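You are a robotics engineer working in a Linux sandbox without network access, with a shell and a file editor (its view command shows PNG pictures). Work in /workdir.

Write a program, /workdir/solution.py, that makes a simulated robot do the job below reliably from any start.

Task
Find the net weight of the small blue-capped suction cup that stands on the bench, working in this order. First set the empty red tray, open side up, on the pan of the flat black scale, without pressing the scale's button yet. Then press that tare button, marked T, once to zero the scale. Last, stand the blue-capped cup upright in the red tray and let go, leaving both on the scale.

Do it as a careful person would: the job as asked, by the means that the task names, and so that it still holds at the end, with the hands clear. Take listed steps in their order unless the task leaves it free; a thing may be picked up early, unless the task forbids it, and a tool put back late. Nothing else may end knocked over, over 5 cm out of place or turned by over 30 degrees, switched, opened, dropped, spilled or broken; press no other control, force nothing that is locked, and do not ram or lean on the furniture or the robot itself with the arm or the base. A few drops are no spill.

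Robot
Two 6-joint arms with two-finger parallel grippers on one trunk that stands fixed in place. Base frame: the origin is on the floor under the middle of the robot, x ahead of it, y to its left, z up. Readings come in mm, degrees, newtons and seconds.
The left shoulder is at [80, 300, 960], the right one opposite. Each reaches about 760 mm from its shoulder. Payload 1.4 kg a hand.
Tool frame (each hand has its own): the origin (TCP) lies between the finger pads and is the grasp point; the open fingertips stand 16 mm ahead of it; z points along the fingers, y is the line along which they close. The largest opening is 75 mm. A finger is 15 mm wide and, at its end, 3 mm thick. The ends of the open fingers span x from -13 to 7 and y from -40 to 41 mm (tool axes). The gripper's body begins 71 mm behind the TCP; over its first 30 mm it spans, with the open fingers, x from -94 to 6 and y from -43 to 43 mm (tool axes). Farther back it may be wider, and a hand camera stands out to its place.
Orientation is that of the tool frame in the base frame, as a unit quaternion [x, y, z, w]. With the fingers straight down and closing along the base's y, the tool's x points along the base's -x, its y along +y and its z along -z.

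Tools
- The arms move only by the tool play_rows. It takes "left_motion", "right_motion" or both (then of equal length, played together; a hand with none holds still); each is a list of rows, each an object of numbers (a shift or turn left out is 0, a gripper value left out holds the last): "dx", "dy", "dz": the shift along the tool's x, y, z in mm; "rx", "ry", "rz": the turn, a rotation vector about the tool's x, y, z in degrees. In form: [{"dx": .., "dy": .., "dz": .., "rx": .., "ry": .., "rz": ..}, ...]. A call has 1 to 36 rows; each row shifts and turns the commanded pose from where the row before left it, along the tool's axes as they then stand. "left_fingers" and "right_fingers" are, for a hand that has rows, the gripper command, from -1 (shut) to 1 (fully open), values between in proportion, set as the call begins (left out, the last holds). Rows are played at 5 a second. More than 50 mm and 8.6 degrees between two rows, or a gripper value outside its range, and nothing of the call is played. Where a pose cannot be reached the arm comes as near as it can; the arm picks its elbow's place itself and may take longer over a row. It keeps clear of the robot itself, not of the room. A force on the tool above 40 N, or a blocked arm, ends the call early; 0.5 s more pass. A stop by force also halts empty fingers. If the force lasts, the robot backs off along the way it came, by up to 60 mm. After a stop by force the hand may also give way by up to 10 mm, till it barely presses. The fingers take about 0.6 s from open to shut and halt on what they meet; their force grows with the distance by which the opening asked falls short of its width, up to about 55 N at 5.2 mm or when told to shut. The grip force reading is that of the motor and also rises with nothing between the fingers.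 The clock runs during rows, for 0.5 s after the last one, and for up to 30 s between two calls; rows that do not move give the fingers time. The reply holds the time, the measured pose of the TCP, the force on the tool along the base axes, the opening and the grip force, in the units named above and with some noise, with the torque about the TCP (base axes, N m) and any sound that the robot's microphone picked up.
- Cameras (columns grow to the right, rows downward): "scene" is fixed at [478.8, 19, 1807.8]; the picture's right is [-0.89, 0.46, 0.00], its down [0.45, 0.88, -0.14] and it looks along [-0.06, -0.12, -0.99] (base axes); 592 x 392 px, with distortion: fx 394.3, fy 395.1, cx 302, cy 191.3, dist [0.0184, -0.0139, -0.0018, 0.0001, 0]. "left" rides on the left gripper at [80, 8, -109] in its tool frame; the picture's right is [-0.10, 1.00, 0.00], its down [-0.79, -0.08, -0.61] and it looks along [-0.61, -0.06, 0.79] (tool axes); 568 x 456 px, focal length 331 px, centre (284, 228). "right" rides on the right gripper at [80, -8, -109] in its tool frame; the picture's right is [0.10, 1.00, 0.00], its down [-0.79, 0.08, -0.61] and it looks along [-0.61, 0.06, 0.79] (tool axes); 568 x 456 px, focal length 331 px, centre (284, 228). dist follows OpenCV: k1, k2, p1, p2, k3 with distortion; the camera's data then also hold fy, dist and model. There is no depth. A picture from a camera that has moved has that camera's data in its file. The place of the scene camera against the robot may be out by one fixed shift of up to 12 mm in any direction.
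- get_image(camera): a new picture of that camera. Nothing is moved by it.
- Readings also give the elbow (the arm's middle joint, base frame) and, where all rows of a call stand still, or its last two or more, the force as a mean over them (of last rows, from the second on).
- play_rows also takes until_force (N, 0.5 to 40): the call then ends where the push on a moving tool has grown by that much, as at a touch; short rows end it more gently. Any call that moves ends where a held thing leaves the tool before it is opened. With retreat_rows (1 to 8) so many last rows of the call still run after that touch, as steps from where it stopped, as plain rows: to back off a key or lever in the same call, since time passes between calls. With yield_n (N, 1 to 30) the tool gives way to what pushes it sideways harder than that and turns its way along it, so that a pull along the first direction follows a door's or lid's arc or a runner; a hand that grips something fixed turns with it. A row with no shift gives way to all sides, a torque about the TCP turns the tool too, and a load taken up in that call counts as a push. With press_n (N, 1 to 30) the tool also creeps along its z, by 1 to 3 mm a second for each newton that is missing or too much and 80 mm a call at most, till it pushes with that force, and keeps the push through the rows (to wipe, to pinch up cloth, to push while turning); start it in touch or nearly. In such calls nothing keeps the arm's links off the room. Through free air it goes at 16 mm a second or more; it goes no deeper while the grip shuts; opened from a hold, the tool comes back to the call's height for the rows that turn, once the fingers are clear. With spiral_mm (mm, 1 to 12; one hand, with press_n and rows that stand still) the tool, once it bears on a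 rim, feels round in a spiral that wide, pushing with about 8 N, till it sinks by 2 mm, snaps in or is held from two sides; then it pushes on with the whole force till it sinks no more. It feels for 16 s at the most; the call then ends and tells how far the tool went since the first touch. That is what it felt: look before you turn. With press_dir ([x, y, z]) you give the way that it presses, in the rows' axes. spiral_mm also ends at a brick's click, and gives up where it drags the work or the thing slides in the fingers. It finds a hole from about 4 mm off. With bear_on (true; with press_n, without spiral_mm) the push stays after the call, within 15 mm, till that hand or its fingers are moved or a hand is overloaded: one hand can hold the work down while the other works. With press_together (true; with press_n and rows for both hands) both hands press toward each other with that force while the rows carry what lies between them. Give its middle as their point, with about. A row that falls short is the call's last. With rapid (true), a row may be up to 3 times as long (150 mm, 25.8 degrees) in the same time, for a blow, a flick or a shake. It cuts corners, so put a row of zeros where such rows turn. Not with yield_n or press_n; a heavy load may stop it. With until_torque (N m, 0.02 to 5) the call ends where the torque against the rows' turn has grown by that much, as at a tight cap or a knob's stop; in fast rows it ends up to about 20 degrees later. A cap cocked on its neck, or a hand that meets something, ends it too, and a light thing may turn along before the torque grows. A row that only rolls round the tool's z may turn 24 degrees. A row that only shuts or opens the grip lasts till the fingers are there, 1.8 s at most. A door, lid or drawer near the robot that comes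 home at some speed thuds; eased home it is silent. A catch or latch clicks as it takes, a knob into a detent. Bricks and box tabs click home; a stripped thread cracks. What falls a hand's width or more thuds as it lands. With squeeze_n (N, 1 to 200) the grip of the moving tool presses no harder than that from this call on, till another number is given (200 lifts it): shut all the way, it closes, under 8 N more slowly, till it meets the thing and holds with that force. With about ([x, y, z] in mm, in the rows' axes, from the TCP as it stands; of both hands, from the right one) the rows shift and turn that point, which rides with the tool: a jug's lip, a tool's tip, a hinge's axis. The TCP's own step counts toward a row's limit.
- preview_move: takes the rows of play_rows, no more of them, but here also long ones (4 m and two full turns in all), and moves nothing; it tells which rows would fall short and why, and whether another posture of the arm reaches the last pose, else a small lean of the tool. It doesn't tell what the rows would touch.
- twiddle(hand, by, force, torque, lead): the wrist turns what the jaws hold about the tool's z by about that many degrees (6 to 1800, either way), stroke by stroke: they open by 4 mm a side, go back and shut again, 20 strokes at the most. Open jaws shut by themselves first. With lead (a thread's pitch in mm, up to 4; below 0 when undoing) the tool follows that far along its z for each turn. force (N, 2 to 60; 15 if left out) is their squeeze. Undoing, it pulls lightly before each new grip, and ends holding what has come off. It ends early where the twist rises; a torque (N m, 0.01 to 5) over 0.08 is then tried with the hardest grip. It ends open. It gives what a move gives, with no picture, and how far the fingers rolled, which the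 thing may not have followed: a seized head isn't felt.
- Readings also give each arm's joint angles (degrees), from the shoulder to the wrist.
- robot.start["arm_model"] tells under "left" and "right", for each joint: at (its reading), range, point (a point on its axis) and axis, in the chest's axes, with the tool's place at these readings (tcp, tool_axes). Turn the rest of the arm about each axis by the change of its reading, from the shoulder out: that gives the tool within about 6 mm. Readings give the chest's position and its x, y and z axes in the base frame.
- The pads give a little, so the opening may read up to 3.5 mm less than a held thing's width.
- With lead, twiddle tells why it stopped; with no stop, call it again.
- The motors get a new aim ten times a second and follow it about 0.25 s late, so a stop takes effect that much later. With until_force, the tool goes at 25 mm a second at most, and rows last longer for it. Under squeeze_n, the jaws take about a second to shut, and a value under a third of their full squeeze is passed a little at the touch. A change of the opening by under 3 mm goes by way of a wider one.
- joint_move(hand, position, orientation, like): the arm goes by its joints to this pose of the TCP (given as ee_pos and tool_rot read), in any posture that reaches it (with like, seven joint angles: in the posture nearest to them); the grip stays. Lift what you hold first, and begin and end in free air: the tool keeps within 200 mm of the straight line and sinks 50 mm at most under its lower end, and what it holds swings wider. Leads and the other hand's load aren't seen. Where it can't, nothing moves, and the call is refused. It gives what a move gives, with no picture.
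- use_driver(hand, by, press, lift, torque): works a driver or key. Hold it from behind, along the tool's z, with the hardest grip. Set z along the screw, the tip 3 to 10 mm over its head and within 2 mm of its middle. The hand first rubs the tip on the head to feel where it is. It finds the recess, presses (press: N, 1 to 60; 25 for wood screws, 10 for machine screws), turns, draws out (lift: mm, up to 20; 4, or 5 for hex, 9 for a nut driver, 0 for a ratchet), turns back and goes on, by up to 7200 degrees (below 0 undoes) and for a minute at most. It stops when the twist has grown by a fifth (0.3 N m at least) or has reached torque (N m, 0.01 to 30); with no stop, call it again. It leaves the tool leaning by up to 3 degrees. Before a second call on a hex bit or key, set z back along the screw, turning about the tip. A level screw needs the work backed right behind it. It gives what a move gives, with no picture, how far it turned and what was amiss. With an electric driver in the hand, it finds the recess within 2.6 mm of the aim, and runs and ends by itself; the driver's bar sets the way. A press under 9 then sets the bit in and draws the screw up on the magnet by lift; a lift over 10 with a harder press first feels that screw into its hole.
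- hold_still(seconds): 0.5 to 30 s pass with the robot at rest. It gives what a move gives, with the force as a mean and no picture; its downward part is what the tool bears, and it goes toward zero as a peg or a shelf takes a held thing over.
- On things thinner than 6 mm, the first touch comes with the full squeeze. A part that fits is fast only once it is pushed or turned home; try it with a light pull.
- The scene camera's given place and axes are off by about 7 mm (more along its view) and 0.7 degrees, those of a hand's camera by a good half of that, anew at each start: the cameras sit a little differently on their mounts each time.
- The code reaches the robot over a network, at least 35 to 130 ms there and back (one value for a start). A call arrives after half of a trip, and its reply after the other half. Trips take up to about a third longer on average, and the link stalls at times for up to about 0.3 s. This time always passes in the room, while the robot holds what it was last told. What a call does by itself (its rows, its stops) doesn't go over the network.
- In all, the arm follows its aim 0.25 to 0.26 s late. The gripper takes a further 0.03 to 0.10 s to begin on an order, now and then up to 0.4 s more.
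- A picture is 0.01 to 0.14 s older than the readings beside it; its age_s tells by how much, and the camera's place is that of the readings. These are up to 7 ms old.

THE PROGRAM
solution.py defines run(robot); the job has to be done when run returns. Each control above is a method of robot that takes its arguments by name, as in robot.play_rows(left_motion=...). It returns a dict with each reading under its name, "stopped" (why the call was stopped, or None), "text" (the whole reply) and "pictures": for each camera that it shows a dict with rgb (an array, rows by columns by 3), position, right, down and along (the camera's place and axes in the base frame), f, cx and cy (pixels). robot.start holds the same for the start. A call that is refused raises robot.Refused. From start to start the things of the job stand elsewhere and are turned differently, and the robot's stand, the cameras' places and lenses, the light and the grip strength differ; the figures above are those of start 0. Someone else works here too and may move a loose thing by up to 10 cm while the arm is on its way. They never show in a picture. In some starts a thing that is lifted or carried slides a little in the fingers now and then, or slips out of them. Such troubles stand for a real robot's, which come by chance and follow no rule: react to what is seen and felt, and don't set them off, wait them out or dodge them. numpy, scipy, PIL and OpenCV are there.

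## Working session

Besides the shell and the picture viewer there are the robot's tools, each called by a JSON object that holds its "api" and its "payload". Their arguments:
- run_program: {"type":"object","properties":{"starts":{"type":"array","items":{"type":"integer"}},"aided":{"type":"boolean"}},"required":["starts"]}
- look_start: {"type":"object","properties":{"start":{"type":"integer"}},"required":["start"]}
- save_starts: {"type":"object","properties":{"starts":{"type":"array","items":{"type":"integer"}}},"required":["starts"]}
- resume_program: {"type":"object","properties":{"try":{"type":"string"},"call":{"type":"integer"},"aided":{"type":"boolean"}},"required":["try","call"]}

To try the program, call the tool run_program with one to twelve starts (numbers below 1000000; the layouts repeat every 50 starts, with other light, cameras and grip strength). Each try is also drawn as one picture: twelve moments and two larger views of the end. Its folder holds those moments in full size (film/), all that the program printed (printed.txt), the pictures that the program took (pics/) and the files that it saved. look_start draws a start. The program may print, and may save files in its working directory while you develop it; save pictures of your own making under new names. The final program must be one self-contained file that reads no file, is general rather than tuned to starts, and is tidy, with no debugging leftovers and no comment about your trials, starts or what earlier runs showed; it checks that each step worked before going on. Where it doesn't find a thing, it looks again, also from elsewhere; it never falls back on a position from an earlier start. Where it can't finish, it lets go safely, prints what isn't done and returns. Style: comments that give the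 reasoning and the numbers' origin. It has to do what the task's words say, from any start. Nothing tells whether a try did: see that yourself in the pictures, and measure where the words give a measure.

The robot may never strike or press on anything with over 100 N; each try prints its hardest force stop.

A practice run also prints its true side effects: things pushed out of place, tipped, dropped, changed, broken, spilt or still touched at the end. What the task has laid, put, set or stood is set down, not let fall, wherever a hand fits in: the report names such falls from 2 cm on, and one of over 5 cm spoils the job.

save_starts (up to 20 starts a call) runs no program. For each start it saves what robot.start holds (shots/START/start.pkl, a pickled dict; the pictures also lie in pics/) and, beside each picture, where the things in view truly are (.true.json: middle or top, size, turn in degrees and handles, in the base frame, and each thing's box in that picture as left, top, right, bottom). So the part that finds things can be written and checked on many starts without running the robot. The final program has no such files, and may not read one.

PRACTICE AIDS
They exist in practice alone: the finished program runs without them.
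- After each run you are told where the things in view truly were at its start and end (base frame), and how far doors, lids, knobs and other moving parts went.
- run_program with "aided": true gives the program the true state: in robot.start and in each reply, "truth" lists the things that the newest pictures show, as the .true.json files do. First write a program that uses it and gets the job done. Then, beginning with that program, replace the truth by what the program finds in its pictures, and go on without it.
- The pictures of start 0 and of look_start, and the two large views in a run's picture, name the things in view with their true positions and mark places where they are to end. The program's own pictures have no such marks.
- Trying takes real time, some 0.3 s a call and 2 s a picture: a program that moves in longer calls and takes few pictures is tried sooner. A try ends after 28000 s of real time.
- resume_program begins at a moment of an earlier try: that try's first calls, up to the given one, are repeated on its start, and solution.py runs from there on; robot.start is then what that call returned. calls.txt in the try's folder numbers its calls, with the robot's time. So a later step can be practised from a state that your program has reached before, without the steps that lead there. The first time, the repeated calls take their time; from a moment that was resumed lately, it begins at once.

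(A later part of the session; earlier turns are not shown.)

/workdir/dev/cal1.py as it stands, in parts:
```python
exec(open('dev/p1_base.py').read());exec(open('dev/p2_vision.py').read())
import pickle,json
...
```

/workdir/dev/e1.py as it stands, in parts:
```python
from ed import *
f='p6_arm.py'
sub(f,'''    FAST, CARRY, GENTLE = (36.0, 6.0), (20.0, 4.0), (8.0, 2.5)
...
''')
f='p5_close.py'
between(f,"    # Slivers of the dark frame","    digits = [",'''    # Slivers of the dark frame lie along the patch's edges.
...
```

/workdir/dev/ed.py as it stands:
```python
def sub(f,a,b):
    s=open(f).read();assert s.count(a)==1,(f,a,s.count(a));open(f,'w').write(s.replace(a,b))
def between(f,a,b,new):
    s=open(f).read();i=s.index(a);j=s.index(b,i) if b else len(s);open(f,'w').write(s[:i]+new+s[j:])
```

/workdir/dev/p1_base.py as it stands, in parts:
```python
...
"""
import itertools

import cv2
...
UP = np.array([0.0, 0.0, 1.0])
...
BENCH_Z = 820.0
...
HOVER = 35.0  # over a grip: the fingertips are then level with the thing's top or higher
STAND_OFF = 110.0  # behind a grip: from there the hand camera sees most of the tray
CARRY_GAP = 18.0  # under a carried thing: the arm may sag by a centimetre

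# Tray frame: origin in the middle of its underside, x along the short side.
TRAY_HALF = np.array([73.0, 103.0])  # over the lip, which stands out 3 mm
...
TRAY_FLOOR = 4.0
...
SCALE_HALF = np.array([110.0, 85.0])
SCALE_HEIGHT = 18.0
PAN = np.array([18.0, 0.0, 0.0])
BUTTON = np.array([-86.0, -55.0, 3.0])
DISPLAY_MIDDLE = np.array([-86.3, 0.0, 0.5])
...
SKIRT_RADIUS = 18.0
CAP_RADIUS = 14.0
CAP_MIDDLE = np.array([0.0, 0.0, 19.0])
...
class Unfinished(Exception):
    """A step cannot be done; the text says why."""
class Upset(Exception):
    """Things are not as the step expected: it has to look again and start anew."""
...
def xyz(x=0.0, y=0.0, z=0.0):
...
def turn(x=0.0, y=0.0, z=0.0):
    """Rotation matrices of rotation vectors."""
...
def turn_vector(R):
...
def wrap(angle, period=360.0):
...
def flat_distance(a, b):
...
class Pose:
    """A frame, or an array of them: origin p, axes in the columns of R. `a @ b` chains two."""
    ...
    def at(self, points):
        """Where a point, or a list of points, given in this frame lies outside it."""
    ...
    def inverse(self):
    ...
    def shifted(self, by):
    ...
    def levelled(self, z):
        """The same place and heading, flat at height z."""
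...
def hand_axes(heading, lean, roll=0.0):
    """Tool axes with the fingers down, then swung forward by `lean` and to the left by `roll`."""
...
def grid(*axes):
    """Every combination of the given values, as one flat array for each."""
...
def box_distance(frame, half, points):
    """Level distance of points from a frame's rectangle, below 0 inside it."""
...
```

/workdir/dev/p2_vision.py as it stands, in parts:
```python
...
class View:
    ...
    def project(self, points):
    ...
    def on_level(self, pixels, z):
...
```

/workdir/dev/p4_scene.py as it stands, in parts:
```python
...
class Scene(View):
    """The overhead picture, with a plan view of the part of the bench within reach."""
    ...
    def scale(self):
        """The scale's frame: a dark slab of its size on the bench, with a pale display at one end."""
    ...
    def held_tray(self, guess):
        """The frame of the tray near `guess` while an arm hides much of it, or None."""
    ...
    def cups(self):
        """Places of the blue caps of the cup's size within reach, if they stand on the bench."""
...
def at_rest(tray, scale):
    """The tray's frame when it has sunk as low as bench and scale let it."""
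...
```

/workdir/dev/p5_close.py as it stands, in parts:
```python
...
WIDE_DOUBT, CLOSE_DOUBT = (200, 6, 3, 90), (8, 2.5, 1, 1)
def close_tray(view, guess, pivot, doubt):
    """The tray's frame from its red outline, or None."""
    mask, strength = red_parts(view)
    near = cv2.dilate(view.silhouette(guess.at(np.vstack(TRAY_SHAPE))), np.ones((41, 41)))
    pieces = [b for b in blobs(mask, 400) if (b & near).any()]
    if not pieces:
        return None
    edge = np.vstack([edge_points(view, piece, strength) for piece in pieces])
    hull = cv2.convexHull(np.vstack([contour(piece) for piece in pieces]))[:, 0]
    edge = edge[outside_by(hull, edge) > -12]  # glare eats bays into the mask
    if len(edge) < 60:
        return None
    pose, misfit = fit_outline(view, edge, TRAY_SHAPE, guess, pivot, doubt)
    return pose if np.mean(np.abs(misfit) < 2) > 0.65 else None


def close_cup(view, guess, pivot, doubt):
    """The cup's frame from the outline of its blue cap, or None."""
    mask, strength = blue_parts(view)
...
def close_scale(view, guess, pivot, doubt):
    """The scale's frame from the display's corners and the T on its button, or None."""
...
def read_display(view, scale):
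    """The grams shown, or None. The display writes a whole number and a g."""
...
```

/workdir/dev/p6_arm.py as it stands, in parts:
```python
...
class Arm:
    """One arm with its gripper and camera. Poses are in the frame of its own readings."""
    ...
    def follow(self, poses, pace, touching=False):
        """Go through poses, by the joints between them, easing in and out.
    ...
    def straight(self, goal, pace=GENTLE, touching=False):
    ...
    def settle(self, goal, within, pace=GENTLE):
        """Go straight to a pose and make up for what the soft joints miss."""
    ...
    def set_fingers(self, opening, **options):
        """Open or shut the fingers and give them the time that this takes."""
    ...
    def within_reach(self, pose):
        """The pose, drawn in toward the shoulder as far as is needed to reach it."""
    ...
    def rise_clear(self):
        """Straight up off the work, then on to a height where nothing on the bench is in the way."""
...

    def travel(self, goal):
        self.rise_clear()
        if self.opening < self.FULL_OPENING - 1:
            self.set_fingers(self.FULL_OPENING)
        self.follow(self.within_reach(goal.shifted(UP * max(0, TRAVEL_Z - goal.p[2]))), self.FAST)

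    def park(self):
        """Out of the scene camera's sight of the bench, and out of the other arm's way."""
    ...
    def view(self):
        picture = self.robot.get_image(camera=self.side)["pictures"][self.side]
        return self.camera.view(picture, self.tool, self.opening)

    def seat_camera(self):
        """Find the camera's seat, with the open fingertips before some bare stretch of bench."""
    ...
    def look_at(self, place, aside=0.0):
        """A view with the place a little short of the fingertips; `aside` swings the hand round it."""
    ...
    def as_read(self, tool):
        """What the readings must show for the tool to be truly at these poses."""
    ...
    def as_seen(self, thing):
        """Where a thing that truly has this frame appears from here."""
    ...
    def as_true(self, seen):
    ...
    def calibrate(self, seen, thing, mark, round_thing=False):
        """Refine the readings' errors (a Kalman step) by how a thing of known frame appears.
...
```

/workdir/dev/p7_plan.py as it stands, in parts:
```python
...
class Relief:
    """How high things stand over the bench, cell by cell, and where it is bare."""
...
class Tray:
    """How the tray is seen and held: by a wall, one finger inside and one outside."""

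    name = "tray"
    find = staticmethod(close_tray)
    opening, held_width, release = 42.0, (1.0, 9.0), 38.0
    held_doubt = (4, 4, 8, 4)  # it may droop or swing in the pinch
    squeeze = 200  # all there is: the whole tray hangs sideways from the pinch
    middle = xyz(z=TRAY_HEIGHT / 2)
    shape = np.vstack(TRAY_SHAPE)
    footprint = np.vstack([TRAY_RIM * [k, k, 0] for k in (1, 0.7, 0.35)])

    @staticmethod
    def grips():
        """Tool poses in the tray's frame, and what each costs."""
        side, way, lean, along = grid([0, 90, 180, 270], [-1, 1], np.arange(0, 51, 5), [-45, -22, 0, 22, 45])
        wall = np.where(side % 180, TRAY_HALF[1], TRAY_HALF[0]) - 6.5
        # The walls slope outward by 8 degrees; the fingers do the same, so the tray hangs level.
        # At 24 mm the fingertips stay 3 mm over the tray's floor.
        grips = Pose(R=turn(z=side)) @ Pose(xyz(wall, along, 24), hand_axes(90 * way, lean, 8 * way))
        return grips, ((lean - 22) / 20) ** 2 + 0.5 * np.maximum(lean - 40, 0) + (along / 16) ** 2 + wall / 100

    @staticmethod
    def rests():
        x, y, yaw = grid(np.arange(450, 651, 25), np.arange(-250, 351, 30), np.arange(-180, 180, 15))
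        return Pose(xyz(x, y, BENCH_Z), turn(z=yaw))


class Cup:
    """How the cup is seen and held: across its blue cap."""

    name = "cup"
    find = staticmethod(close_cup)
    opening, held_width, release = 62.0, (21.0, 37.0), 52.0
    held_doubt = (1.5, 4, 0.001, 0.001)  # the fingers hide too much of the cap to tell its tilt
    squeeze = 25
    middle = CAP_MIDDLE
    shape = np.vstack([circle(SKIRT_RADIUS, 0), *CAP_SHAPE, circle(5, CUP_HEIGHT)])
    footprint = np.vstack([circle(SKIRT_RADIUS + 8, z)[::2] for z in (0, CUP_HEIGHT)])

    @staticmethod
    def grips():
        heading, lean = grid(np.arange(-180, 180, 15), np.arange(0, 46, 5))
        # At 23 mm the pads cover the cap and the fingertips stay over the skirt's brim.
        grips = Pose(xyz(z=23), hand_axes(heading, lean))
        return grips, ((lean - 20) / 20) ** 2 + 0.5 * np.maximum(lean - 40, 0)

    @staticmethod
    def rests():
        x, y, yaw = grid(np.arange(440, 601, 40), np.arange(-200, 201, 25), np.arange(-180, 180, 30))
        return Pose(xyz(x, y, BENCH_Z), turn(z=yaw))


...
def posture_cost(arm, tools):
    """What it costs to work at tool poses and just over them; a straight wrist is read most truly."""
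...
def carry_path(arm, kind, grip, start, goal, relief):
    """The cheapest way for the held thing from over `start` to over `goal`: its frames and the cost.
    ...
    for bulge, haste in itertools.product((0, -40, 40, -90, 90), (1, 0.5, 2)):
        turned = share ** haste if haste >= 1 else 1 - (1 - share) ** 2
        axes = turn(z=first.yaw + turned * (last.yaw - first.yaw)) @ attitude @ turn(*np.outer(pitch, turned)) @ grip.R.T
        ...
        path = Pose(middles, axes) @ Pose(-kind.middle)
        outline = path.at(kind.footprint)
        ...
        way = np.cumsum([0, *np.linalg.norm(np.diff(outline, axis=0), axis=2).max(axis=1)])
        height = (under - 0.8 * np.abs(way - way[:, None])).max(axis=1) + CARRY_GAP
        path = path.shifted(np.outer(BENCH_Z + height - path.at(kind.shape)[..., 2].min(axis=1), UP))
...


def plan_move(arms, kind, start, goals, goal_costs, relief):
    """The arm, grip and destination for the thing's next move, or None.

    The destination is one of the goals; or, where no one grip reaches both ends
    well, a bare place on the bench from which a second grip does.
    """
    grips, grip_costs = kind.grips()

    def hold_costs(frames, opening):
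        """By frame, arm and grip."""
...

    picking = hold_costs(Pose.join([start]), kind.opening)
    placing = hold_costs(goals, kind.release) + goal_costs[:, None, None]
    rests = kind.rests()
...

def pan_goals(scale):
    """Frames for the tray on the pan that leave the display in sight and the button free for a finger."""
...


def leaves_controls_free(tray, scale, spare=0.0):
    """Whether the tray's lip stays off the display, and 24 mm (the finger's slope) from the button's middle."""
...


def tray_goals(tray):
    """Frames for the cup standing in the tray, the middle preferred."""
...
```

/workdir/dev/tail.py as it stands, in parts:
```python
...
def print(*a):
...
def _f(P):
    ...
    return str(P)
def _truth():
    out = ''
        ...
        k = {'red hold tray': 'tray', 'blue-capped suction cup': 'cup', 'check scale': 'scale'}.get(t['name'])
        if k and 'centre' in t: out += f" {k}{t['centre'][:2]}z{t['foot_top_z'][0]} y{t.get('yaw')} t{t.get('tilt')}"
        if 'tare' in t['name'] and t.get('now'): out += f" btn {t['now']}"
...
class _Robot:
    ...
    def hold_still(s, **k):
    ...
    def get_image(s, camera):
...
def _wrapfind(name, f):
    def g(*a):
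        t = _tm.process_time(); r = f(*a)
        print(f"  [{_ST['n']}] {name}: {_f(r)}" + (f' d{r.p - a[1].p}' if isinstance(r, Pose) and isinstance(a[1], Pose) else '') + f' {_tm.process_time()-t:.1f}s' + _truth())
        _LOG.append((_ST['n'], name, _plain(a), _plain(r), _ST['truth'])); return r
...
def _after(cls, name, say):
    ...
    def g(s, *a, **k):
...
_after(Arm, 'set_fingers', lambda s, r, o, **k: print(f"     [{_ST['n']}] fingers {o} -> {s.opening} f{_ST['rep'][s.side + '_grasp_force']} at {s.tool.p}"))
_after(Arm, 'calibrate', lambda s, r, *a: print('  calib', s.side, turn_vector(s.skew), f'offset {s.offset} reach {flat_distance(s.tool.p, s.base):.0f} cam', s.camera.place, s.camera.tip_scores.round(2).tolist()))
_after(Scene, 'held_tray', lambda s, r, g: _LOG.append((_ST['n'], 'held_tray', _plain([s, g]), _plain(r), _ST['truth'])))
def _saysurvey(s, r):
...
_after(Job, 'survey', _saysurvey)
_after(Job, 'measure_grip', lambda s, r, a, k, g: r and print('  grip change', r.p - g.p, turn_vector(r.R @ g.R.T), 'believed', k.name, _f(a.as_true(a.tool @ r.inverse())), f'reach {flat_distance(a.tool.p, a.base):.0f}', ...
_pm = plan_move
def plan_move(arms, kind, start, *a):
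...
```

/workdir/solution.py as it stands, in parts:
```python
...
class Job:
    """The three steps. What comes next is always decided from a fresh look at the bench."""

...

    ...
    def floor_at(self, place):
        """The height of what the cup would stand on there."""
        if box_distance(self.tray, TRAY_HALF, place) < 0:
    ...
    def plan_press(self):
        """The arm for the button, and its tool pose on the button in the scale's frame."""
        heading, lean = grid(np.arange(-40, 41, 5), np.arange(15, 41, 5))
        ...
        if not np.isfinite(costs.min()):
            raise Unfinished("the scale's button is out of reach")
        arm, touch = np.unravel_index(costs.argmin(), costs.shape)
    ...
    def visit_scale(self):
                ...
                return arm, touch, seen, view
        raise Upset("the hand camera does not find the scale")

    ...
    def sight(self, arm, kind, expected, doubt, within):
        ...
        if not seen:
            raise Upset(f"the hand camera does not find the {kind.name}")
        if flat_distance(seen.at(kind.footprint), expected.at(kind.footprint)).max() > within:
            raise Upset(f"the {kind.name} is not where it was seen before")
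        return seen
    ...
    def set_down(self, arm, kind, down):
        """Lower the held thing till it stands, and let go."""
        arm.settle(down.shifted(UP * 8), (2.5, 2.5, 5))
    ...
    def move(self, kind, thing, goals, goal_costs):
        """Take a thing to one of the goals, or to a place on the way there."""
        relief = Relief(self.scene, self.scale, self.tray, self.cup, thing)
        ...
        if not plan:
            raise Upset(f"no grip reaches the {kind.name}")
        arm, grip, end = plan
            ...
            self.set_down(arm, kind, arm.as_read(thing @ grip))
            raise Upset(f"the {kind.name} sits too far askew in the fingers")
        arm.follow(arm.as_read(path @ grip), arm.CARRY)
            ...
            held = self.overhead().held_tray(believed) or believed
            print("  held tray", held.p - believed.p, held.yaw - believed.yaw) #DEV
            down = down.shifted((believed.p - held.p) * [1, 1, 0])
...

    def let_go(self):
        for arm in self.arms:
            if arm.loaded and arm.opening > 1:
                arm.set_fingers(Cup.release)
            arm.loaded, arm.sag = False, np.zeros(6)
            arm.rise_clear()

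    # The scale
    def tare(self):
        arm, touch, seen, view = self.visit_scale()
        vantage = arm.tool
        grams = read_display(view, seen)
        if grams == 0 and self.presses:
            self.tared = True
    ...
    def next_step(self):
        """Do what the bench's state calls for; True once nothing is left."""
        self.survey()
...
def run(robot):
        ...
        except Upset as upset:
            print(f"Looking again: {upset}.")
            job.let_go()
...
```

```bash
cd /workdir/dev; cat > e2.py <<'E'
from ed import *
sub('p1_base.py','CARRY_GAP = 18.0  # under a carried thing: the arm may sag by a centimetre\n','')
sub('p1_base.py','import itertools\n','import contextlib\nimport itertools\n')
f='p7_plan.py'
sub(f,'''    squeeze = 200  #''','''    weight = 1.57  # N
    gap = 28.0  # kept under it on the way: it may slide by 8 mm and tip, and the arm trail by as much
    squeeze = 200  #''')
sub(f,'''    squeeze = 25
''','''    weight = 0.16
    gap = 20.0
    squeeze = 25
''')
sub(f,"+ CARRY_GAP","+ kind.gap")
sub(f,"def plan_move(arms, kind, start, goals, goal_costs, relief):","def plan_move(arms, kind, start, goals, goal_costs, relief, failed):")
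sub(f,'''    well, a bare place on the bench from which a second grip does.
''','''    well, a bare place on the bench from which a second grip does. Grips like
    the tool poses in `failed` are shunned.
''')
sub(f,'''    placing = hold_costs(''','''    for tool in failed:
        change = tool.inverse() @ start @ grips
        picking += 2 * (np.linalg.norm(change.p, axis=1) < 50) * (np.linalg.norm(turn_vector(change.R), axis=1) < 20)
    placing = hold_costs(''')
between(f,"def pan_goals(scale):","def leaves_controls_free",'''def pan_goals(scale, cup):
    """Frames for the tray on the pan that leave the display in sight and the button free for a finger.

    The tray is wider than the scale, so it gives way to a cup that stands close by.
    """
    ahead, aside, askew, flip = grid([3, 8, 13], [-12, 0, 12], np.arange(-10, 31, 5), [0, 180])
    goals = scale @ Pose(PAN + xyz(ahead, aside), turn(z=askew + flip))
    fit = np.array([leaves_controls_free(goals[i], scale, 8) for i in range(len(ahead))])
    room = np.array([box_distance(goals[i], TRAY_HALF, cup.p) for i in range(len(ahead))]) - CAP_RADIUS
    costs = (ahead / 10) ** 2 + (aside / 8) ** 2 + (askew / 18) ** 2 + np.clip(12 - room, 0, 24) / 2
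    return goals[fit], costs[fit]


''')
f='p6_arm.py'
sub(f,'''    def travel(self, goal):''','''    def let_go(self):
        """After an upset: lower what is still in the fingers till it bears on something, open, and rise."""
        kind, self.held, above = self.held, None, self.tool
        if kind and self.opening > 1:
            with contextlib.suppress(Upset):
                for depth in range(10, 101, 10):
                    self.straight(above.shifted(-UP * depth), touching=True)
                    if self.tool.p[2] > above.p[2] - depth + 6:  # twice what friction holds back
                        break
            self.set_fingers(kind.release)
        self.rise_clear()

    def travel(self, goal):''')
f='p5_close.py'
sub(f,'''            return pose
    return None


def face_of''','''            return Pose(pose.at(CAP_MIDDLE), guess.R) @ Pose(-CAP_MIDDLE)  # so small a thing tells its tilt poorly
    return None


def face_of''')
E
python3 e2.py; cat > p8_job.py <<'E'
# ---- The job -------------------------------------------------------------
class Job:
    """The three steps. What comes next is always decided from a fresh look at the bench."""

    FINGERTIP = np.array([3.5, 0.0, 16.0])  # near the shut fingers' lowest edge when they lean forward

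    def __init__(self, robot):
        self.robot = robot
        self.arms = [Arm(robot, side) for side in ("left", "right")]
        self.scene_shift = None  # what the scene camera's place is off, once a hand camera has told
        self.scene = self.scale = self.tray = self.cup = None
        self.failed_grips = []
        self.presses, self.clicked, self.tared = 0, False, False
        self.tray_grams = None

    # Looking
    def overhead(self):
        picture = self.robot.get_image(camera="scene")["pictures"]["scene"]
        return Scene(picture, 0.0 if self.scene_shift is None else self.scene_shift)

    def survey(self):
        """Take the arms out of sight and find the three things from above, or else with the hands' cameras."""
        for arm in self.arms:
            arm.park()
        self.scene = self.overhead()
        self.scale = self.scene.scale() or self.search_scale()
        self.tray = self.scene.tray(self.scale) or self.search_tray()
        self.cup = self.cup_from_above() or self.search_cup()

    def cup_from_above(self):
        places = self.scene.cups()
        if not places:
            return None
        place = min(places, key=lambda p: flat_distance(p, (self.cup or self.tray).p))
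        cap = self.scene.on_level(self.scene.project(place + CAP_MIDDLE), self.floor_at(place) + CAP_MIDDLE[2])[0]
        return Pose(cap - CAP_MIDDLE)

    def search(self, name, find, last, height, yaws, mark):
        """A thing's frame by a hand camera: where it was last seen, then all over the bench.

        A find counts once a second look, aimed at its point `mark`, bears it out.
        """
        spots = list(xyz(*grid([450, 620], [-330, -110, 110, 330]), height))
        for spot in ([last.at(mark)] if last else []) + sorted(spots, key=lambda p: p[1]):
            arm = self.arm_near(spot)
            view = arm.look_at(spot)
            for yaw in yaws:
                guess = Pose(spot, turn(z=yaw + (last.yaw if last else 0))) @ Pose(-mark)
                seen = find(view, arm.as_seen(guess), arm.tool.p, WIDE_DOUBT)
                if seen:
                    thing = arm.as_true(seen)
                    seen = find(arm.look_at(thing.at(mark)), arm.as_seen(thing), arm.tool.p, WIDE_DOUBT)
                    if seen:
                        return arm.as_true(seen)
                    break
        raise Upset(f"the {name} is nowhere to be seen")

    def search_scale(self):
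        top = BENCH_Z + SCALE_HEIGHT
        return self.search("scale", close_scale, self.scale, top, (0, 60, -60), DISPLAY_MIDDLE).levelled(top)

    def search_tray(self):
        tray = self.search("tray", close_tray, self.tray, BENCH_Z + Tray.middle[2], (0, 90, 45, -45), Tray.middle)
        return at_rest(tray, self.scale)

    def search_cup(self):
        cup = self.search("cup", close_cup, self.cup, BENCH_Z + CAP_MIDDLE[2], (0,), CAP_MIDDLE)
        return cup.levelled(self.floor_at(cup.p))

    def arm_near(self, place):
        """The arm nearest to a place, with the other one out of its way."""
        return self.alone(min(self.arms, key=lambda arm: flat_distance(arm.base, place)))

    def alone(self, arm):
        for other in self.arms:
            if other is not arm:
                other.park()
        return arm

    def floor_at(self, place):
        """The height of what the cup would stand on there."""
        if box_distance(self.tray, TRAY_HALF, place) < 0:
            return self.tray.p[2] + TRAY_FLOOR
        return BENCH_Z + SCALE_HEIGHT * (box_distance(self.scale, SCALE_HALF, place) < 0)

    def tray_is_on_pan(self):
        # The pan is 140 mm across, so with its middle within 25 mm the tray rests squarely on it.
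        # Once tared it is left alone unless it has clearly been shifted.
        off = flat_distance(self.tray.p, self.scale.at(PAN))
        return off < 40 if self.tared else off < 25 and leaves_controls_free(self.tray, self.scale)

    def cup_is_in_tray(self):
        return box_distance(self.tray, TRAY_HALF, self.cup.p) < -(SKIRT_RADIUS + 14) and self.cup.tilt < 20

    # Moving a thing
    @staticmethod
    def sight(arm, kind, expected, doubt, within):
        """The thing's frame by the hand camera, if it is still about where it was (a degree counts as 3 mm)."""
        seen = kind.find(arm.view(), expected, arm.tool.p, doubt)
        if not seen:
            raise Upset(f"the hand camera does not find the {kind.name}")
        if max(flat_distance(seen.p, expected.p), 3 * abs(wrap(seen.yaw - expected.yaw))) > within:
            raise Upset(f"the {kind.name} is not where it was seen before")
        return seen

    def pick(self, arm, kind, grip, thing):
        """Close in on a thing in three looks, from afar, from just over it and between the fingers, and grip it."""
        arm.seat_camera()
        if kind is Cup and not arm.calibrated:  # the tray's rim shows what is level
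            seen = close_tray(arm.look_at(self.tray.p), self.tray, arm.tool.p, WIDE_DOUBT)
            if seen:
                arm.calibrate(seen, self.tray, Tray.middle)
        arm.travel(arm.as_read(thing @ grip @ Pose(xyz(z=-STAND_OFF))))
        seen = self.sight(arm, kind, arm.as_seen(thing), WIDE_DOUBT, 36)
        if thing.tilt < 1:
            arm.calibrate(seen, thing, grip.p, kind is Cup)
        arm.settle(arm.within_reach((seen @ grip).shifted(UP * HOVER)), (4, 4, 8), arm.CARRY)
        arm.set_fingers(kind.opening)
        seen = self.sight(arm, kind, seen, CLOSE_DOUBT, 12)
        for _ in range(3):
            arm.settle(seen @ grip, 2.5)
            seen = self.sight(arm, kind, seen, CLOSE_DOUBT, 12)
            if np.abs((seen @ grip).p - arm.tool.p).max() < 4:
                break
        if thing.tilt < 1:
            arm.calibrate(seen, thing, grip.p, kind is Cup)
        arm.set_fingers(0, squeeze_n=kind.squeeze)
        arm.held, arm.grip = kind, grip
        self.check_hold(arm)

    @staticmethod
    def check_hold(arm):
        if not arm.held.held_width[0] < arm.opening < arm.held.held_width[1]:
            raise Upset(f"the {arm.held.name} is not between the fingers")

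    def measure_grip(self, arm):
        """See how the thing sits in the fingers now: it may have sagged or slid."""
        self.check_hold(arm)
        seen = arm.held.find(arm.view(), arm.tool @ arm.grip.inverse(), arm.tool.p, arm.held.held_doubt)
        if seen:
            arm.grip = seen.inverse() @ arm.tool

    def set_down(self, arm, down):
        """Lower the held thing till it stands, and let go."""
        arm.settle(down.shifted(UP * 10), (2.5, 2.5, 5))
        self.check_hold(arm)
        kind, arm.held = arm.held, None  # the arm stops making up for the weight as it lands
        for beyond in (0, 5):  # the soft arm presses with under half a newton for each mm
            arm.straight(down.shifted(-UP * beyond), touching=True)
            if arm.tool.p[2] < down.p[2] + 7:
                break
        arm.set_fingers(kind.release)
        arm.rise_clear()

    def move(self, kind, thing, goals, goal_costs):
        """Take a thing to one of the goals, or to a place on the way there."""
        relief = Relief(self.scene, self.scale, self.tray, self.cup, thing)
        plan = plan_move(self.arms, kind, thing, goals, goal_costs, relief, self.failed_grips)
        if not plan:
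            raise Upset(f"no grip reaches the {kind.name}")
        arm, grip, end = plan
        self.failed_grips.append(thing @ grip)  # till it has worked
        self.pick(self.alone(arm), kind, grip, thing)
        arm.settle(arm.within_reach(arm.tool.shifted(UP * kind.gap)), (9, 9, 6))
        self.measure_grip(arm)
        path, _ = carry_path(arm, kind, arm.grip, thing, end, relief)
        if path is None:
            raise Upset(f"the {kind.name} sits too far askew in the fingers")
        self.failed_grips.pop()
        arm.follow(arm.as_read(path @ arm.grip), arm.CARRY)
        self.measure_grip(arm)
        down = arm.as_read(end @ arm.grip)
        if kind is Tray:  # from above, tray and scale are seen with the same error
            believed = arm.as_true(arm.tool @ arm.grip.inverse())
            held = self.overhead().held_tray(believed) or believed
            print("  held tray", held.p - believed.p, held.yaw - believed.yaw) #DEV
            down = down.shifted((believed.p - held.p) * [1, 1, 0])
        self.set_down(arm, down)

    # The scale
    def plan_press(self):
        """The arm for the button, and its tool pose on the button in the scale's frame."""
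        heading, lean = grid(np.arange(-40, 41, 5), np.arange(15, 41, 5))
        touches = Pose(BUTTON, hand_axes(heading, lean)) @ Pose(-self.FINGERTIP)
        costs = np.array([posture_cost(arm, self.scale @ touches) for arm in self.arms]) + (heading / 50) ** 2 + lean / 30
        if not np.isfinite(costs.min()):
            raise Upset("the scale's button is out of reach")
        arm, touch = np.unravel_index(costs.argmin(), costs.shape)
        return self.arms[arm], touches[touch]

    def visit_scale(self):
        """Bring a hand camera over the display: the arm, its pose for a press, the scale as seen, and the grams."""
        arm, touch = self.plan_press()
        self.alone(arm).seat_camera()
        for aside, back in ((25, 75), (25, 110), (-15, 90), (65, 90)):
            arm.travel(arm.as_read(self.scale @ Pose(xyz(y=aside)) @ touch @ Pose(xyz(z=-back))))
            view = arm.view()
            seen = close_scale(view, arm.as_seen(self.scale), arm.tool.p, WIDE_DOUBT)
            if seen:
                if flat_distance(seen.at(BUTTON), self.scale.at(BUTTON)) > 55:  # more than camera and arm are off
                    raise Upset("the scale is not where it was seen before")
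                arm.calibrate(seen, self.scale, DISPLAY_MIDDLE)
                return arm, touch, seen, read_display(view, seen)
        raise Upset("the hand camera does not find the scale")

    def align_scene_camera(self):
        """Shift the scene camera so that it agrees with a hand camera on where the scale is."""
        arm = self.visit_scale()[0]
        self.scene_shift = arm.errors[6:] * [1, 1, 0]
        arm.errors[6:] -= self.scene_shift

    def is_zeroed(self, grams):
        """The display tells. Where it cannot be read, the click does: the button must not be pressed twice."""
        return grams == 0 or self.clicked and (grams is None or grams != self.tray_grams)

    def tare(self):
        arm, touch, seen, grams = self.visit_scale()
        if self.presses and self.is_zeroed(grams):
            self.tared = True
            return
        if self.presses == 3:
            raise Unfinished("the scale does not answer its button")
        self.tray_grams, vantage = grams, arm.tool
        arm.set_fingers(0, squeeze_n=20)
        for height in (30, 12):
            arm.settle(seen @ Pose(UP * height) @ touch, (1.5, 1.5, 4), arm.CARRY)
            seen = close_scale(arm.view(), seen, arm.tool.p, CLOSE_DOUBT) or seen
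        arm.settle(seen @ Pose(UP * 8) @ touch, (1.5, 1.5, 4))
        self.presses += 1
        clicks = arm.clicks
        try:  # aimed 18 mm too deep, the soft arm presses with about 10 N
            arm.straight(seen @ Pose(-UP * (10 + 8 * self.presses)) @ touch, touching=True)
            arm.straight(seen @ Pose(UP * 30) @ touch, touching=True)
        finally:
            self.clicked |= arm.clicks > clicks
        arm.straight(vantage, arm.CARRY)
        view = arm.view()
        seen = close_scale(view, seen, arm.tool.p, WIDE_DOUBT)
        self.tared = bool(seen) and read_display(view, seen) == 0

    def next_step(self):
        """Do what the bench's state calls for; True once nothing is left."""
        self.survey()
        if self.scene_shift is None:
            self.align_scene_camera()
        elif not self.tray_is_on_pan():
            self.move(Tray, self.tray, *pan_goals(self.scale, self.cup))
        elif not self.tared:
            self.tare()
        elif not self.cup_is_in_tray():
            self.move(Cup, self.cup, *tray_goals(self.tray))
        else:
            arm, _, _, grams = self.visit_scale()
            arm.park()
            print(f"Done. Net weight of the cup: {grams} g.")
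            return True
        return False


def run(robot):
    job = Job(robot)
    for _ in range(20):
        try:
            for arm in job.arms:
                arm.let_go()
            if job.next_step():
                return
        except Upset as upset:
            print(f"Looking again: {upset}.")
E
python3 - <<'E'
from ed import *
f='tail.py'
between(f,"_after(Arm, 'calibrate'","_after(Scene, 'held_tray'","""_after(Arm, 'calibrate', lambda s, r, *a: print('  calib', s.side, s.errors))
""")
between(f,"_after(Job, 'measure_grip'","_pm = plan_move","""def _saygrip(s, r, a):
    b = a.as_true(a.tool @ a.grip.inverse())
    print('  grip', a.grip.p, 'believed', a.held.name, _f(b), f'low {b.at(a.held.shape)[:, 2].min():.1f}')
_after(Job, 'measure_grip', _saygrip)
""")
sub(f,'''if k and 'centre' in t: out += f" {k}{t['centre'][:2]}z{t['foot_top_z'][0]} y{t.get('yaw')} t{t.get('tilt')}"''','''if k and 'centre' in t and (only is None or k in only): out += f" {k}({t['centre'][0]:.0f},{t['centre'][1]:.0f},{t['foot_top_z'][0]:.0f} y{t.get('yaw') or 0:.0f} t{t.get('tilt')})"''')
sub(f,"def _truth():","def _truth(only=None):")
sub(f,"{_tm.process_time()-t:.1f}s' + _truth())","{_tm.process_time()-t:.1f}s' + _truth(name))")
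E
cd ..; cat > dev/drop.py <<'E'

_sd = Job.set_down
def _drop(s, arm, down):
    if arm.held is not Cup: return _sd(s, arm, down)
    k = int(abs(arm.tool.p[0]) * 10) % 2
    arm.straight(Pose(down.p + UP * 44, turn(*(down.R[:, 1] * -12 * k)) @ down.R)); arm.held = None; arm.set_fingers(75); arm.rise_clear()
    for i in range(3):
        s.robot.hold_still(seconds=3); s.overhead(); print('DROP', k, _truth('cup'))
    raise SystemExit
Job.set_down = _drop
_run2 = run
def run(robot):
    try: _run2(robot)
    except SystemExit: pass
E
./mk.sh
```

```text
1420 solution.py
```

{"api": "run_program", "payload": {"starts": [9,18,24,25,26,27,28,29], "aided": true}}

```text
start 9: the program ran to its end; ended at 147 s after 76 calls; force stops 0; side effects: none; picture: runs/009_start9/film.png
truly, at the start (base frame, mm): red hold tray middle [650.0, -20.0, 834.0], turned 46.0 degrees; check scale pan top [548.0, -246.0, 838.0], turned -90.0 degrees; check scale tare button middle [444.0, -301.0, 839.0], slid to -0.0 (shut 0.0, open 2.0); blue-capped suction cup middle [413.0, 83.0, 841.0], turned -67.0 degrees; red hold tray top [650.0, -20.0, 824.0], turned 46.0 degrees; check scale middle [530.0, -246.0, 829.0], turned -90.0 degrees; spares drawer middle [562.0, -182.0, 701.0], slid to 0.0 (shut 0.0, open 340.0)
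truly, at the end (base frame, mm): red hold tray middle [550.0, -249.0, 852.0], turned 0.0 degrees; check scale pan top [548.0, -246.0, 838.0], turned -90.0 degrees; check scale tare button middle [444.0, -301.0, 839.0], slid to -0.0 (shut 0.0, open 2.0); blue-capped suction cup middle [551.0, -246.0, 863.0], turned -116.0 degrees; red hold tray top [550.0, -249.0, 842.0], turned 0.0 degrees; check scale middle [530.0, -246.0, 829.0], turned -90.0 degrees
truly, parts that move: check scale tare button slides from 0 (shut) to 2 (open) mm: -0 at the start, -0 to 2 on the way, -0 at the end; spares drawer slides from 0 (shut) to 340 (open) mm: 0 at the start, 0 to 0 on the way, 0 at the end; tool drawer slides from 0 (shut) to 340 (open) mm: 0 at the start, 0 to 0 on the way, 0 at the end
Done. Net weight of the cup: 16 g.
END calls 76 time 147.1

start 18: the program ran to its end; ended at 125 s after 68 calls; force stops 0; side effects: none; picture: runs/009_start18/film.png
truly, at the start (base frame, mm): red hold tray middle [585.0, 95.0, 834.0], turned 160.0 degrees; check scale pan top [509.0, -200.0, 838.0], turned -90.0 degrees; check scale tare button middle [405.0, -255.0, 839.0], slid to -0.0 (shut 0.0, open 2.0); blue-capped suction cup middle [408.0, 226.0, 841.0], turned 105.0 degrees; red hold tray top [585.0, 95.0, 824.0], turned 160.0 degrees; check scale middle [491.0, -200.0, 829.0], turned -90.0 degrees; spares drawer middle [562.0, -182.0, 701.0], slid to 0.0 (shut 0.0, open 340.0)
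truly, at the end (base frame, mm): red hold tray middle [514.0, -204.0, 852.0], turned -179.0 degrees; check scale pan top [509.0, -200.0, 838.0], turned -90.0 degrees; check scale tare button middle [405.0, -255.0, 839.0], slid to -0.0 (shut 0.0, open 2.0); blue-capped suction cup middle [515.0, -203.0, 863.0], turned 60.0 degrees; red hold tray top [514.0, -204.0, 842.0], turned -179.0 degrees
truly, parts that move: check scale tare button slides from 0 (shut) to 2 (open) mm: -0 at the start, -0 to 2 on the way, -0 at the end; spares drawer slides from 0 (shut) to 340 (open) mm: 0 at the start, 0 to 0 on the way, 0 at the end; tool drawer slides from 0 (shut) to 340 (open) mm: 0 at the start, 0 to 0 on the way, 0 at the end
Done. Net weight of the cup: 16 g.
END calls 68 time 124.6

start 24: the program ran to its end; ended at 166 s after 92 calls; force stops 0; side effects: none; picture: runs/009_start24/film.png
truly, at the start (base frame, mm): red hold tray middle [513.0, -35.0, 834.0], turned -93.0 degrees; check scale pan top [585.0, -250.0, 838.0], turned -90.0 degrees; check scale tare button middle [481.0, -305.0, 839.0], slid to -0.0 (shut 0.0, open 2.0); blue-capped suction cup middle [589.0, 195.0, 841.0], turned 132.0 degrees; red hold tray top [513.0, -35.0, 824.0], turned -93.0 degrees; check scale middle [567.0, -250.0, 829.0], turned -90.0 degrees; spares drawer middle [562.0, -232.0, 701.0], slid to 0.0 (shut 0.0, open 340.0)
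truly, at the end (base frame, mm): red hold tray middle [592.0, -251.0, 852.0], turned -175.0 degrees; check scale pan top [585.0, -250.0, 838.0], turned -90.0 degrees; check scale tare button middle [481.0, -305.0, 839.0], slid to -0.0 (shut 0.0, open 2.0); blue-capped suction cup middle [597.0, -248.0, 863.0], turned 77.0 degrees; red hold tray top [592.0, -251.0, 842.0], turned -175.0 degrees
truly, parts that move: check scale tare button slides from 0 (shut) to 2 (open) mm: -0 at the start, -0 to 2 on the way, -0 at the end; spares drawer slides from 0 (shut) to 340 (open) mm: 0 at the start, 0 to 0 on the way, 0 at the end; emergency stop slides from 0 (shut) to 8 (open) mm: 0 at the start, 0 to 0 on the way, 0 at the end; belt stop button slides from 0 (shut) to 4 (open) mm: -0 at the start, -0 to -0 on the way, -0 at the end; count reset button slides from 0 (shut) to 4 (open) mm: -0 at the start, -0 to -0 on the way, -0 at the end; belt direction switch turns from 0 (shut) to 60 (open) degrees: 0 at the start, 0 to 0 on the way, 0 at the end
Done. Net weight of the cup: 16 g.
END calls 92 time 165.9

start 25: the program ran to its end; ended at 194 s after 100 calls; force stops 0; side effects: none; picture: runs/009_start25/film.png
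truly, at the start (base frame, mm): red hold tray middle [666.0, 128.0, 834.0], turned -46.0 degrees; check scale pan top [548.0, -113.0, 838.0], turned -90.0 degrees; check scale tare button middle [444.0, -168.0, 839.0], slid to -0.0 (shut 0.0, open 2.0); blue-capped suction cup middle [401.0, 241.0, 841.0], turned -76.0 degrees; red hold tray top [666.0, 128.0, 824.0], turned -46.0 degrees; check scale middle [530.0, -113.0, 829.0], turned -90.0 degrees; spares drawer middle [562.0, -182.0, 701.0], slid to 0.0 (shut 0.0, open 340.0)
truly, at the end (base frame, mm): red hold tray middle [554.0, -118.0, 852.0], turned 1.0 degrees; check scale pan top [548.0, -113.0, 838.0], turned -90.0 degrees; check scale tare button middle [444.0, -168.0, 839.0], slid to -0.0 (shut 0.0, open 2.0); blue-capped suction cup middle [545.0, -108.0, 863.0], turned -104.0 degrees; red hold tray top [554.0, -118.0, 842.0], turned 1.0 degrees
truly, parts that move: check scale tare button slides from 0 (shut) to 2 (open) mm: -0 at the start, -0 to 2 on the way, -0 at the end; spares drawer slides from 0 (shut) to 340 (open) mm: 0 at the start, 0 to 0 on the way, 0 at the end; emergency stop slides from 0 (shut) to 8 (open) mm: 0 at the start, 0 to 0 on the way, 0 at the end
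Done. Net weight of the cup: 16 g.
END calls 100 time 193.5

start 26: the program ran to its end; ended at 201 s after 107 calls; force stops 0; side effects: none; picture: runs/009_start26/film.png
truly, at the start (base frame, mm): red hold tray middle [458.0, 83.0, 834.0], turned -92.0 degrees; check scale pan top [548.0, -91.0, 838.0], turned -90.0 degrees; check scale tare button middle [444.0, -146.0, 839.0], slid to -0.0 (shut 0.0, open 2.0); blue-capped suction cup middle [463.0, 315.0, 841.0], turned 33.0 degrees; red hold tray top [458.0, 83.0, 824.0], turned -92.0 degrees; check scale middle [530.0, -91.0, 829.0], turned -90.0 degrees
truly, at the end (base frame, mm): red hold tray middle [557.0, -95.0, 852.0], turned -175.0 degrees; check scale pan top [548.0, -91.0, 838.0], turned -90.0 degrees; check scale tare button middle [444.0, -146.0, 839.0], slid to -0.0 (shut 0.0, open 2.0); blue-capped suction cup middle [544.0, -79.0, 863.0], turned -7.0 degrees; red hold tray top [557.0, -95.0, 842.0], turned -175.0 degrees
truly, parts that move: check scale tare button slides from 0 (shut) to 2 (open) mm: -0 at the start, -0 to 2 on the way, -0 at the end; spares drawer slides from 0 (shut) to 340 (open) mm: 0 at the start, 0 to 0 on the way, 0 at the end; belt stop button slides from 0 (shut) to 4 (open) mm: -0 at the start, -0 to -0 on the way, -0 at the end; emergency stop slides from 0 (shut) to 8 (open) mm: 0 at the start, 0 to 0 on the way, 0 at the end
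Done. Net weight of the cup: 16 g.
END calls 107 time 201.1

start 27: the program ran to its end; ended at 136 s after 72 calls; force stops 0; side effects: none; picture: runs/009_start27/film.png
truly, at the start (base frame, mm): red hold tray middle [598.0, 92.0, 834.0], turned 70.0 degrees; check scale pan top [548.0, -108.0, 838.0], turned -90.0 degrees; check scale tare button middle [444.0, -163.0, 839.0], slid to -0.0 (shut 0.0, open 2.0); blue-capped suction cup middle [545.0, 321.0, 841.0], turned 143.0 degrees; red hold tray top [598.0, 92.0, 824.0], turned 70.0 degrees; check scale middle [530.0, -108.0, 829.0], turned -90.0 degrees; spares drawer middle [562.0, -182.0, 701.0], slid to 0.0 (shut 0.0, open 340.0)
truly, at the end (base frame, mm): red hold tray middle [553.0, -110.0, 852.0], turned 5.0 degrees; check scale pan top [548.0, -108.0, 838.0], turned -90.0 degrees; check scale tare button middle [444.0, -163.0, 839.0], slid to -0.0 (shut 0.0, open 2.0); blue-capped suction cup middle [539.0, -95.0, 863.0], turned 103.0 degrees; red hold tray top [553.0, -110.0, 842.0], turned 5.0 degrees
truly, parts that move: check scale tare button slides from 0 (shut) to 2 (open) mm: -0 at the start, -0 to 2 on the way, -0 at the end; spares drawer slides from 0 (shut) to 340 (open) mm: 0 at the start, 0 to 0 on the way, 0 at the end; emergency stop slides from 0 (shut) to 8 (open) mm: 0 at the start, 0 to 0 on the way, 0 at the end; belt stop button slides from 0 (shut) to 4 (open) mm: -0 at the start, -0 to -0 on the way, -0 at the end; count reset button slides from 0 (shut) to 4 (open) mm: -0 at the start, -0 to -0 on the way, -0 at the end; belt start button slides from 0 (shut) to 4 (open) mm: -0 at the start, -0 to -0 on the way, -0 at the end; belt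 direction switch turns from 0 (shut) to 60 (open) degrees: 0 at the start, 0 to 0 on the way, 0 at the end
Done. Net weight of the cup: 16 g.
END calls 72 time 135.6

start 28: the program ran to its end; ended at 164 s after 90 calls; force stops 0; side effects: none; picture: runs/009_start28/film.png
truly, at the start (base frame, mm): red hold tray middle [635.0, 107.0, 834.0], turned 25.0 degrees; check scale pan top [548.0, -190.0, 838.0], turned -90.0 degrees; check scale tare button middle [444.0, -245.0, 839.0], slid to -0.0 (shut 0.0, open 2.0); blue-capped suction cup middle [410.0, 240.0, 841.0], turned -38.0 degrees; red hold tray top [635.0, 107.0, 824.0], turned 25.0 degrees; check scale middle [530.0, -190.0, 829.0], turned -90.0 degrees
truly, at the end (base frame, mm): red hold tray middle [556.0, -193.0, 852.0], turned 0.0 degrees; check scale pan top [548.0, -190.0, 838.0], turned -90.0 degrees; check scale tare button middle [444.0, -245.0, 839.0], slid to -0.0 (shut 0.0, open 2.0); blue-capped suction cup middle [555.0, -189.0, 863.0], turned -92.0 degrees; red hold tray top [556.0, -193.0, 842.0], turned 0.0 degrees
truly, parts that move: check scale tare button slides from 0 (shut) to 2 (open) mm: -0 at the start, -0 to 2 on the way, -0 at the end; spares drawer slides from 0 (shut) to 340 (open) mm: 0 at the start, 0 to 0 on the way, 0 at the end; emergency stop slides from 0 (shut) to 8 (open) mm: 0 at the start, 0 to 0 on the way, 0 at the end; belt stop button slides from 0 (shut) to 4 (open) mm: -0 at the start, -0 to -0 on the way, -0 at the end; belt direction switch turns from 0 (shut) to 60 (open) degrees: 0 at the start, 0 to 0 on the way, 0 at the end
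Done. Net weight of the cup: 16 g.
END calls 90 time 163.8

start 29: the program ran to its end; ended at 172 s after 94 calls; force stops 0; side effects: none; picture: runs/009_start29/film.png
truly, at the start (base frame, mm): red hold tray middle [623.0, 60.0, 834.0], turned -117.0 degrees; check scale pan top [548.0, -166.0, 838.0], turned -90.0 degrees; check scale tare button middle [444.0, -221.0, 839.0], slid to -0.0 (shut 0.0, open 2.0); blue-capped suction cup middle [422.0, 329.0, 841.0], turned 77.0 degrees; red hold tray top [623.0, 60.0, 824.0], turned -117.0 degrees; check scale middle [530.0, -166.0, 829.0], turned -90.0 degrees; spares drawer middle [562.0, -182.0, 701.0], slid to 0.0 (shut 0.0, open 340.0)
truly, at the end (base frame, mm): red hold tray middle [548.0, -169.0, 852.0], turned -175.0 degrees; check scale pan top [548.0, -166.0, 838.0], turned -90.0 degrees; check scale tare button middle [444.0, -221.0, 839.0], slid to -0.0 (shut 0.0, open 2.0); blue-capped suction cup middle [551.0, -163.0, 863.0], turned 40.0 degrees; red hold tray top [548.0, -169.0, 842.0], turned -175.0 degrees
truly, parts that move: check scale tare button slides from 0 (shut) to 2 (open) mm: -0 at the start, -0 to 2 on the way, -0 at the end; spares drawer slides from 0 (shut) to 340 (open) mm: 0 at the start, 0 to 0 on the way, 0 at the end; tool drawer slides from 0 (shut) to 340 (open) mm: 0 at the start, 0 to 0 on the way, 0 at the end; emergency stop slides from 0 (shut) to 8 (open) mm: 0 at the start, 0 to 0 on the way, 0 at the end; belt stop button slides from 0 (shut) to 4 (open) mm: -0 at the start, -0 to -0 on the way, -0 at the end
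Done. Net weight of the cup: 16 g.
END calls 94 time 171.9
```

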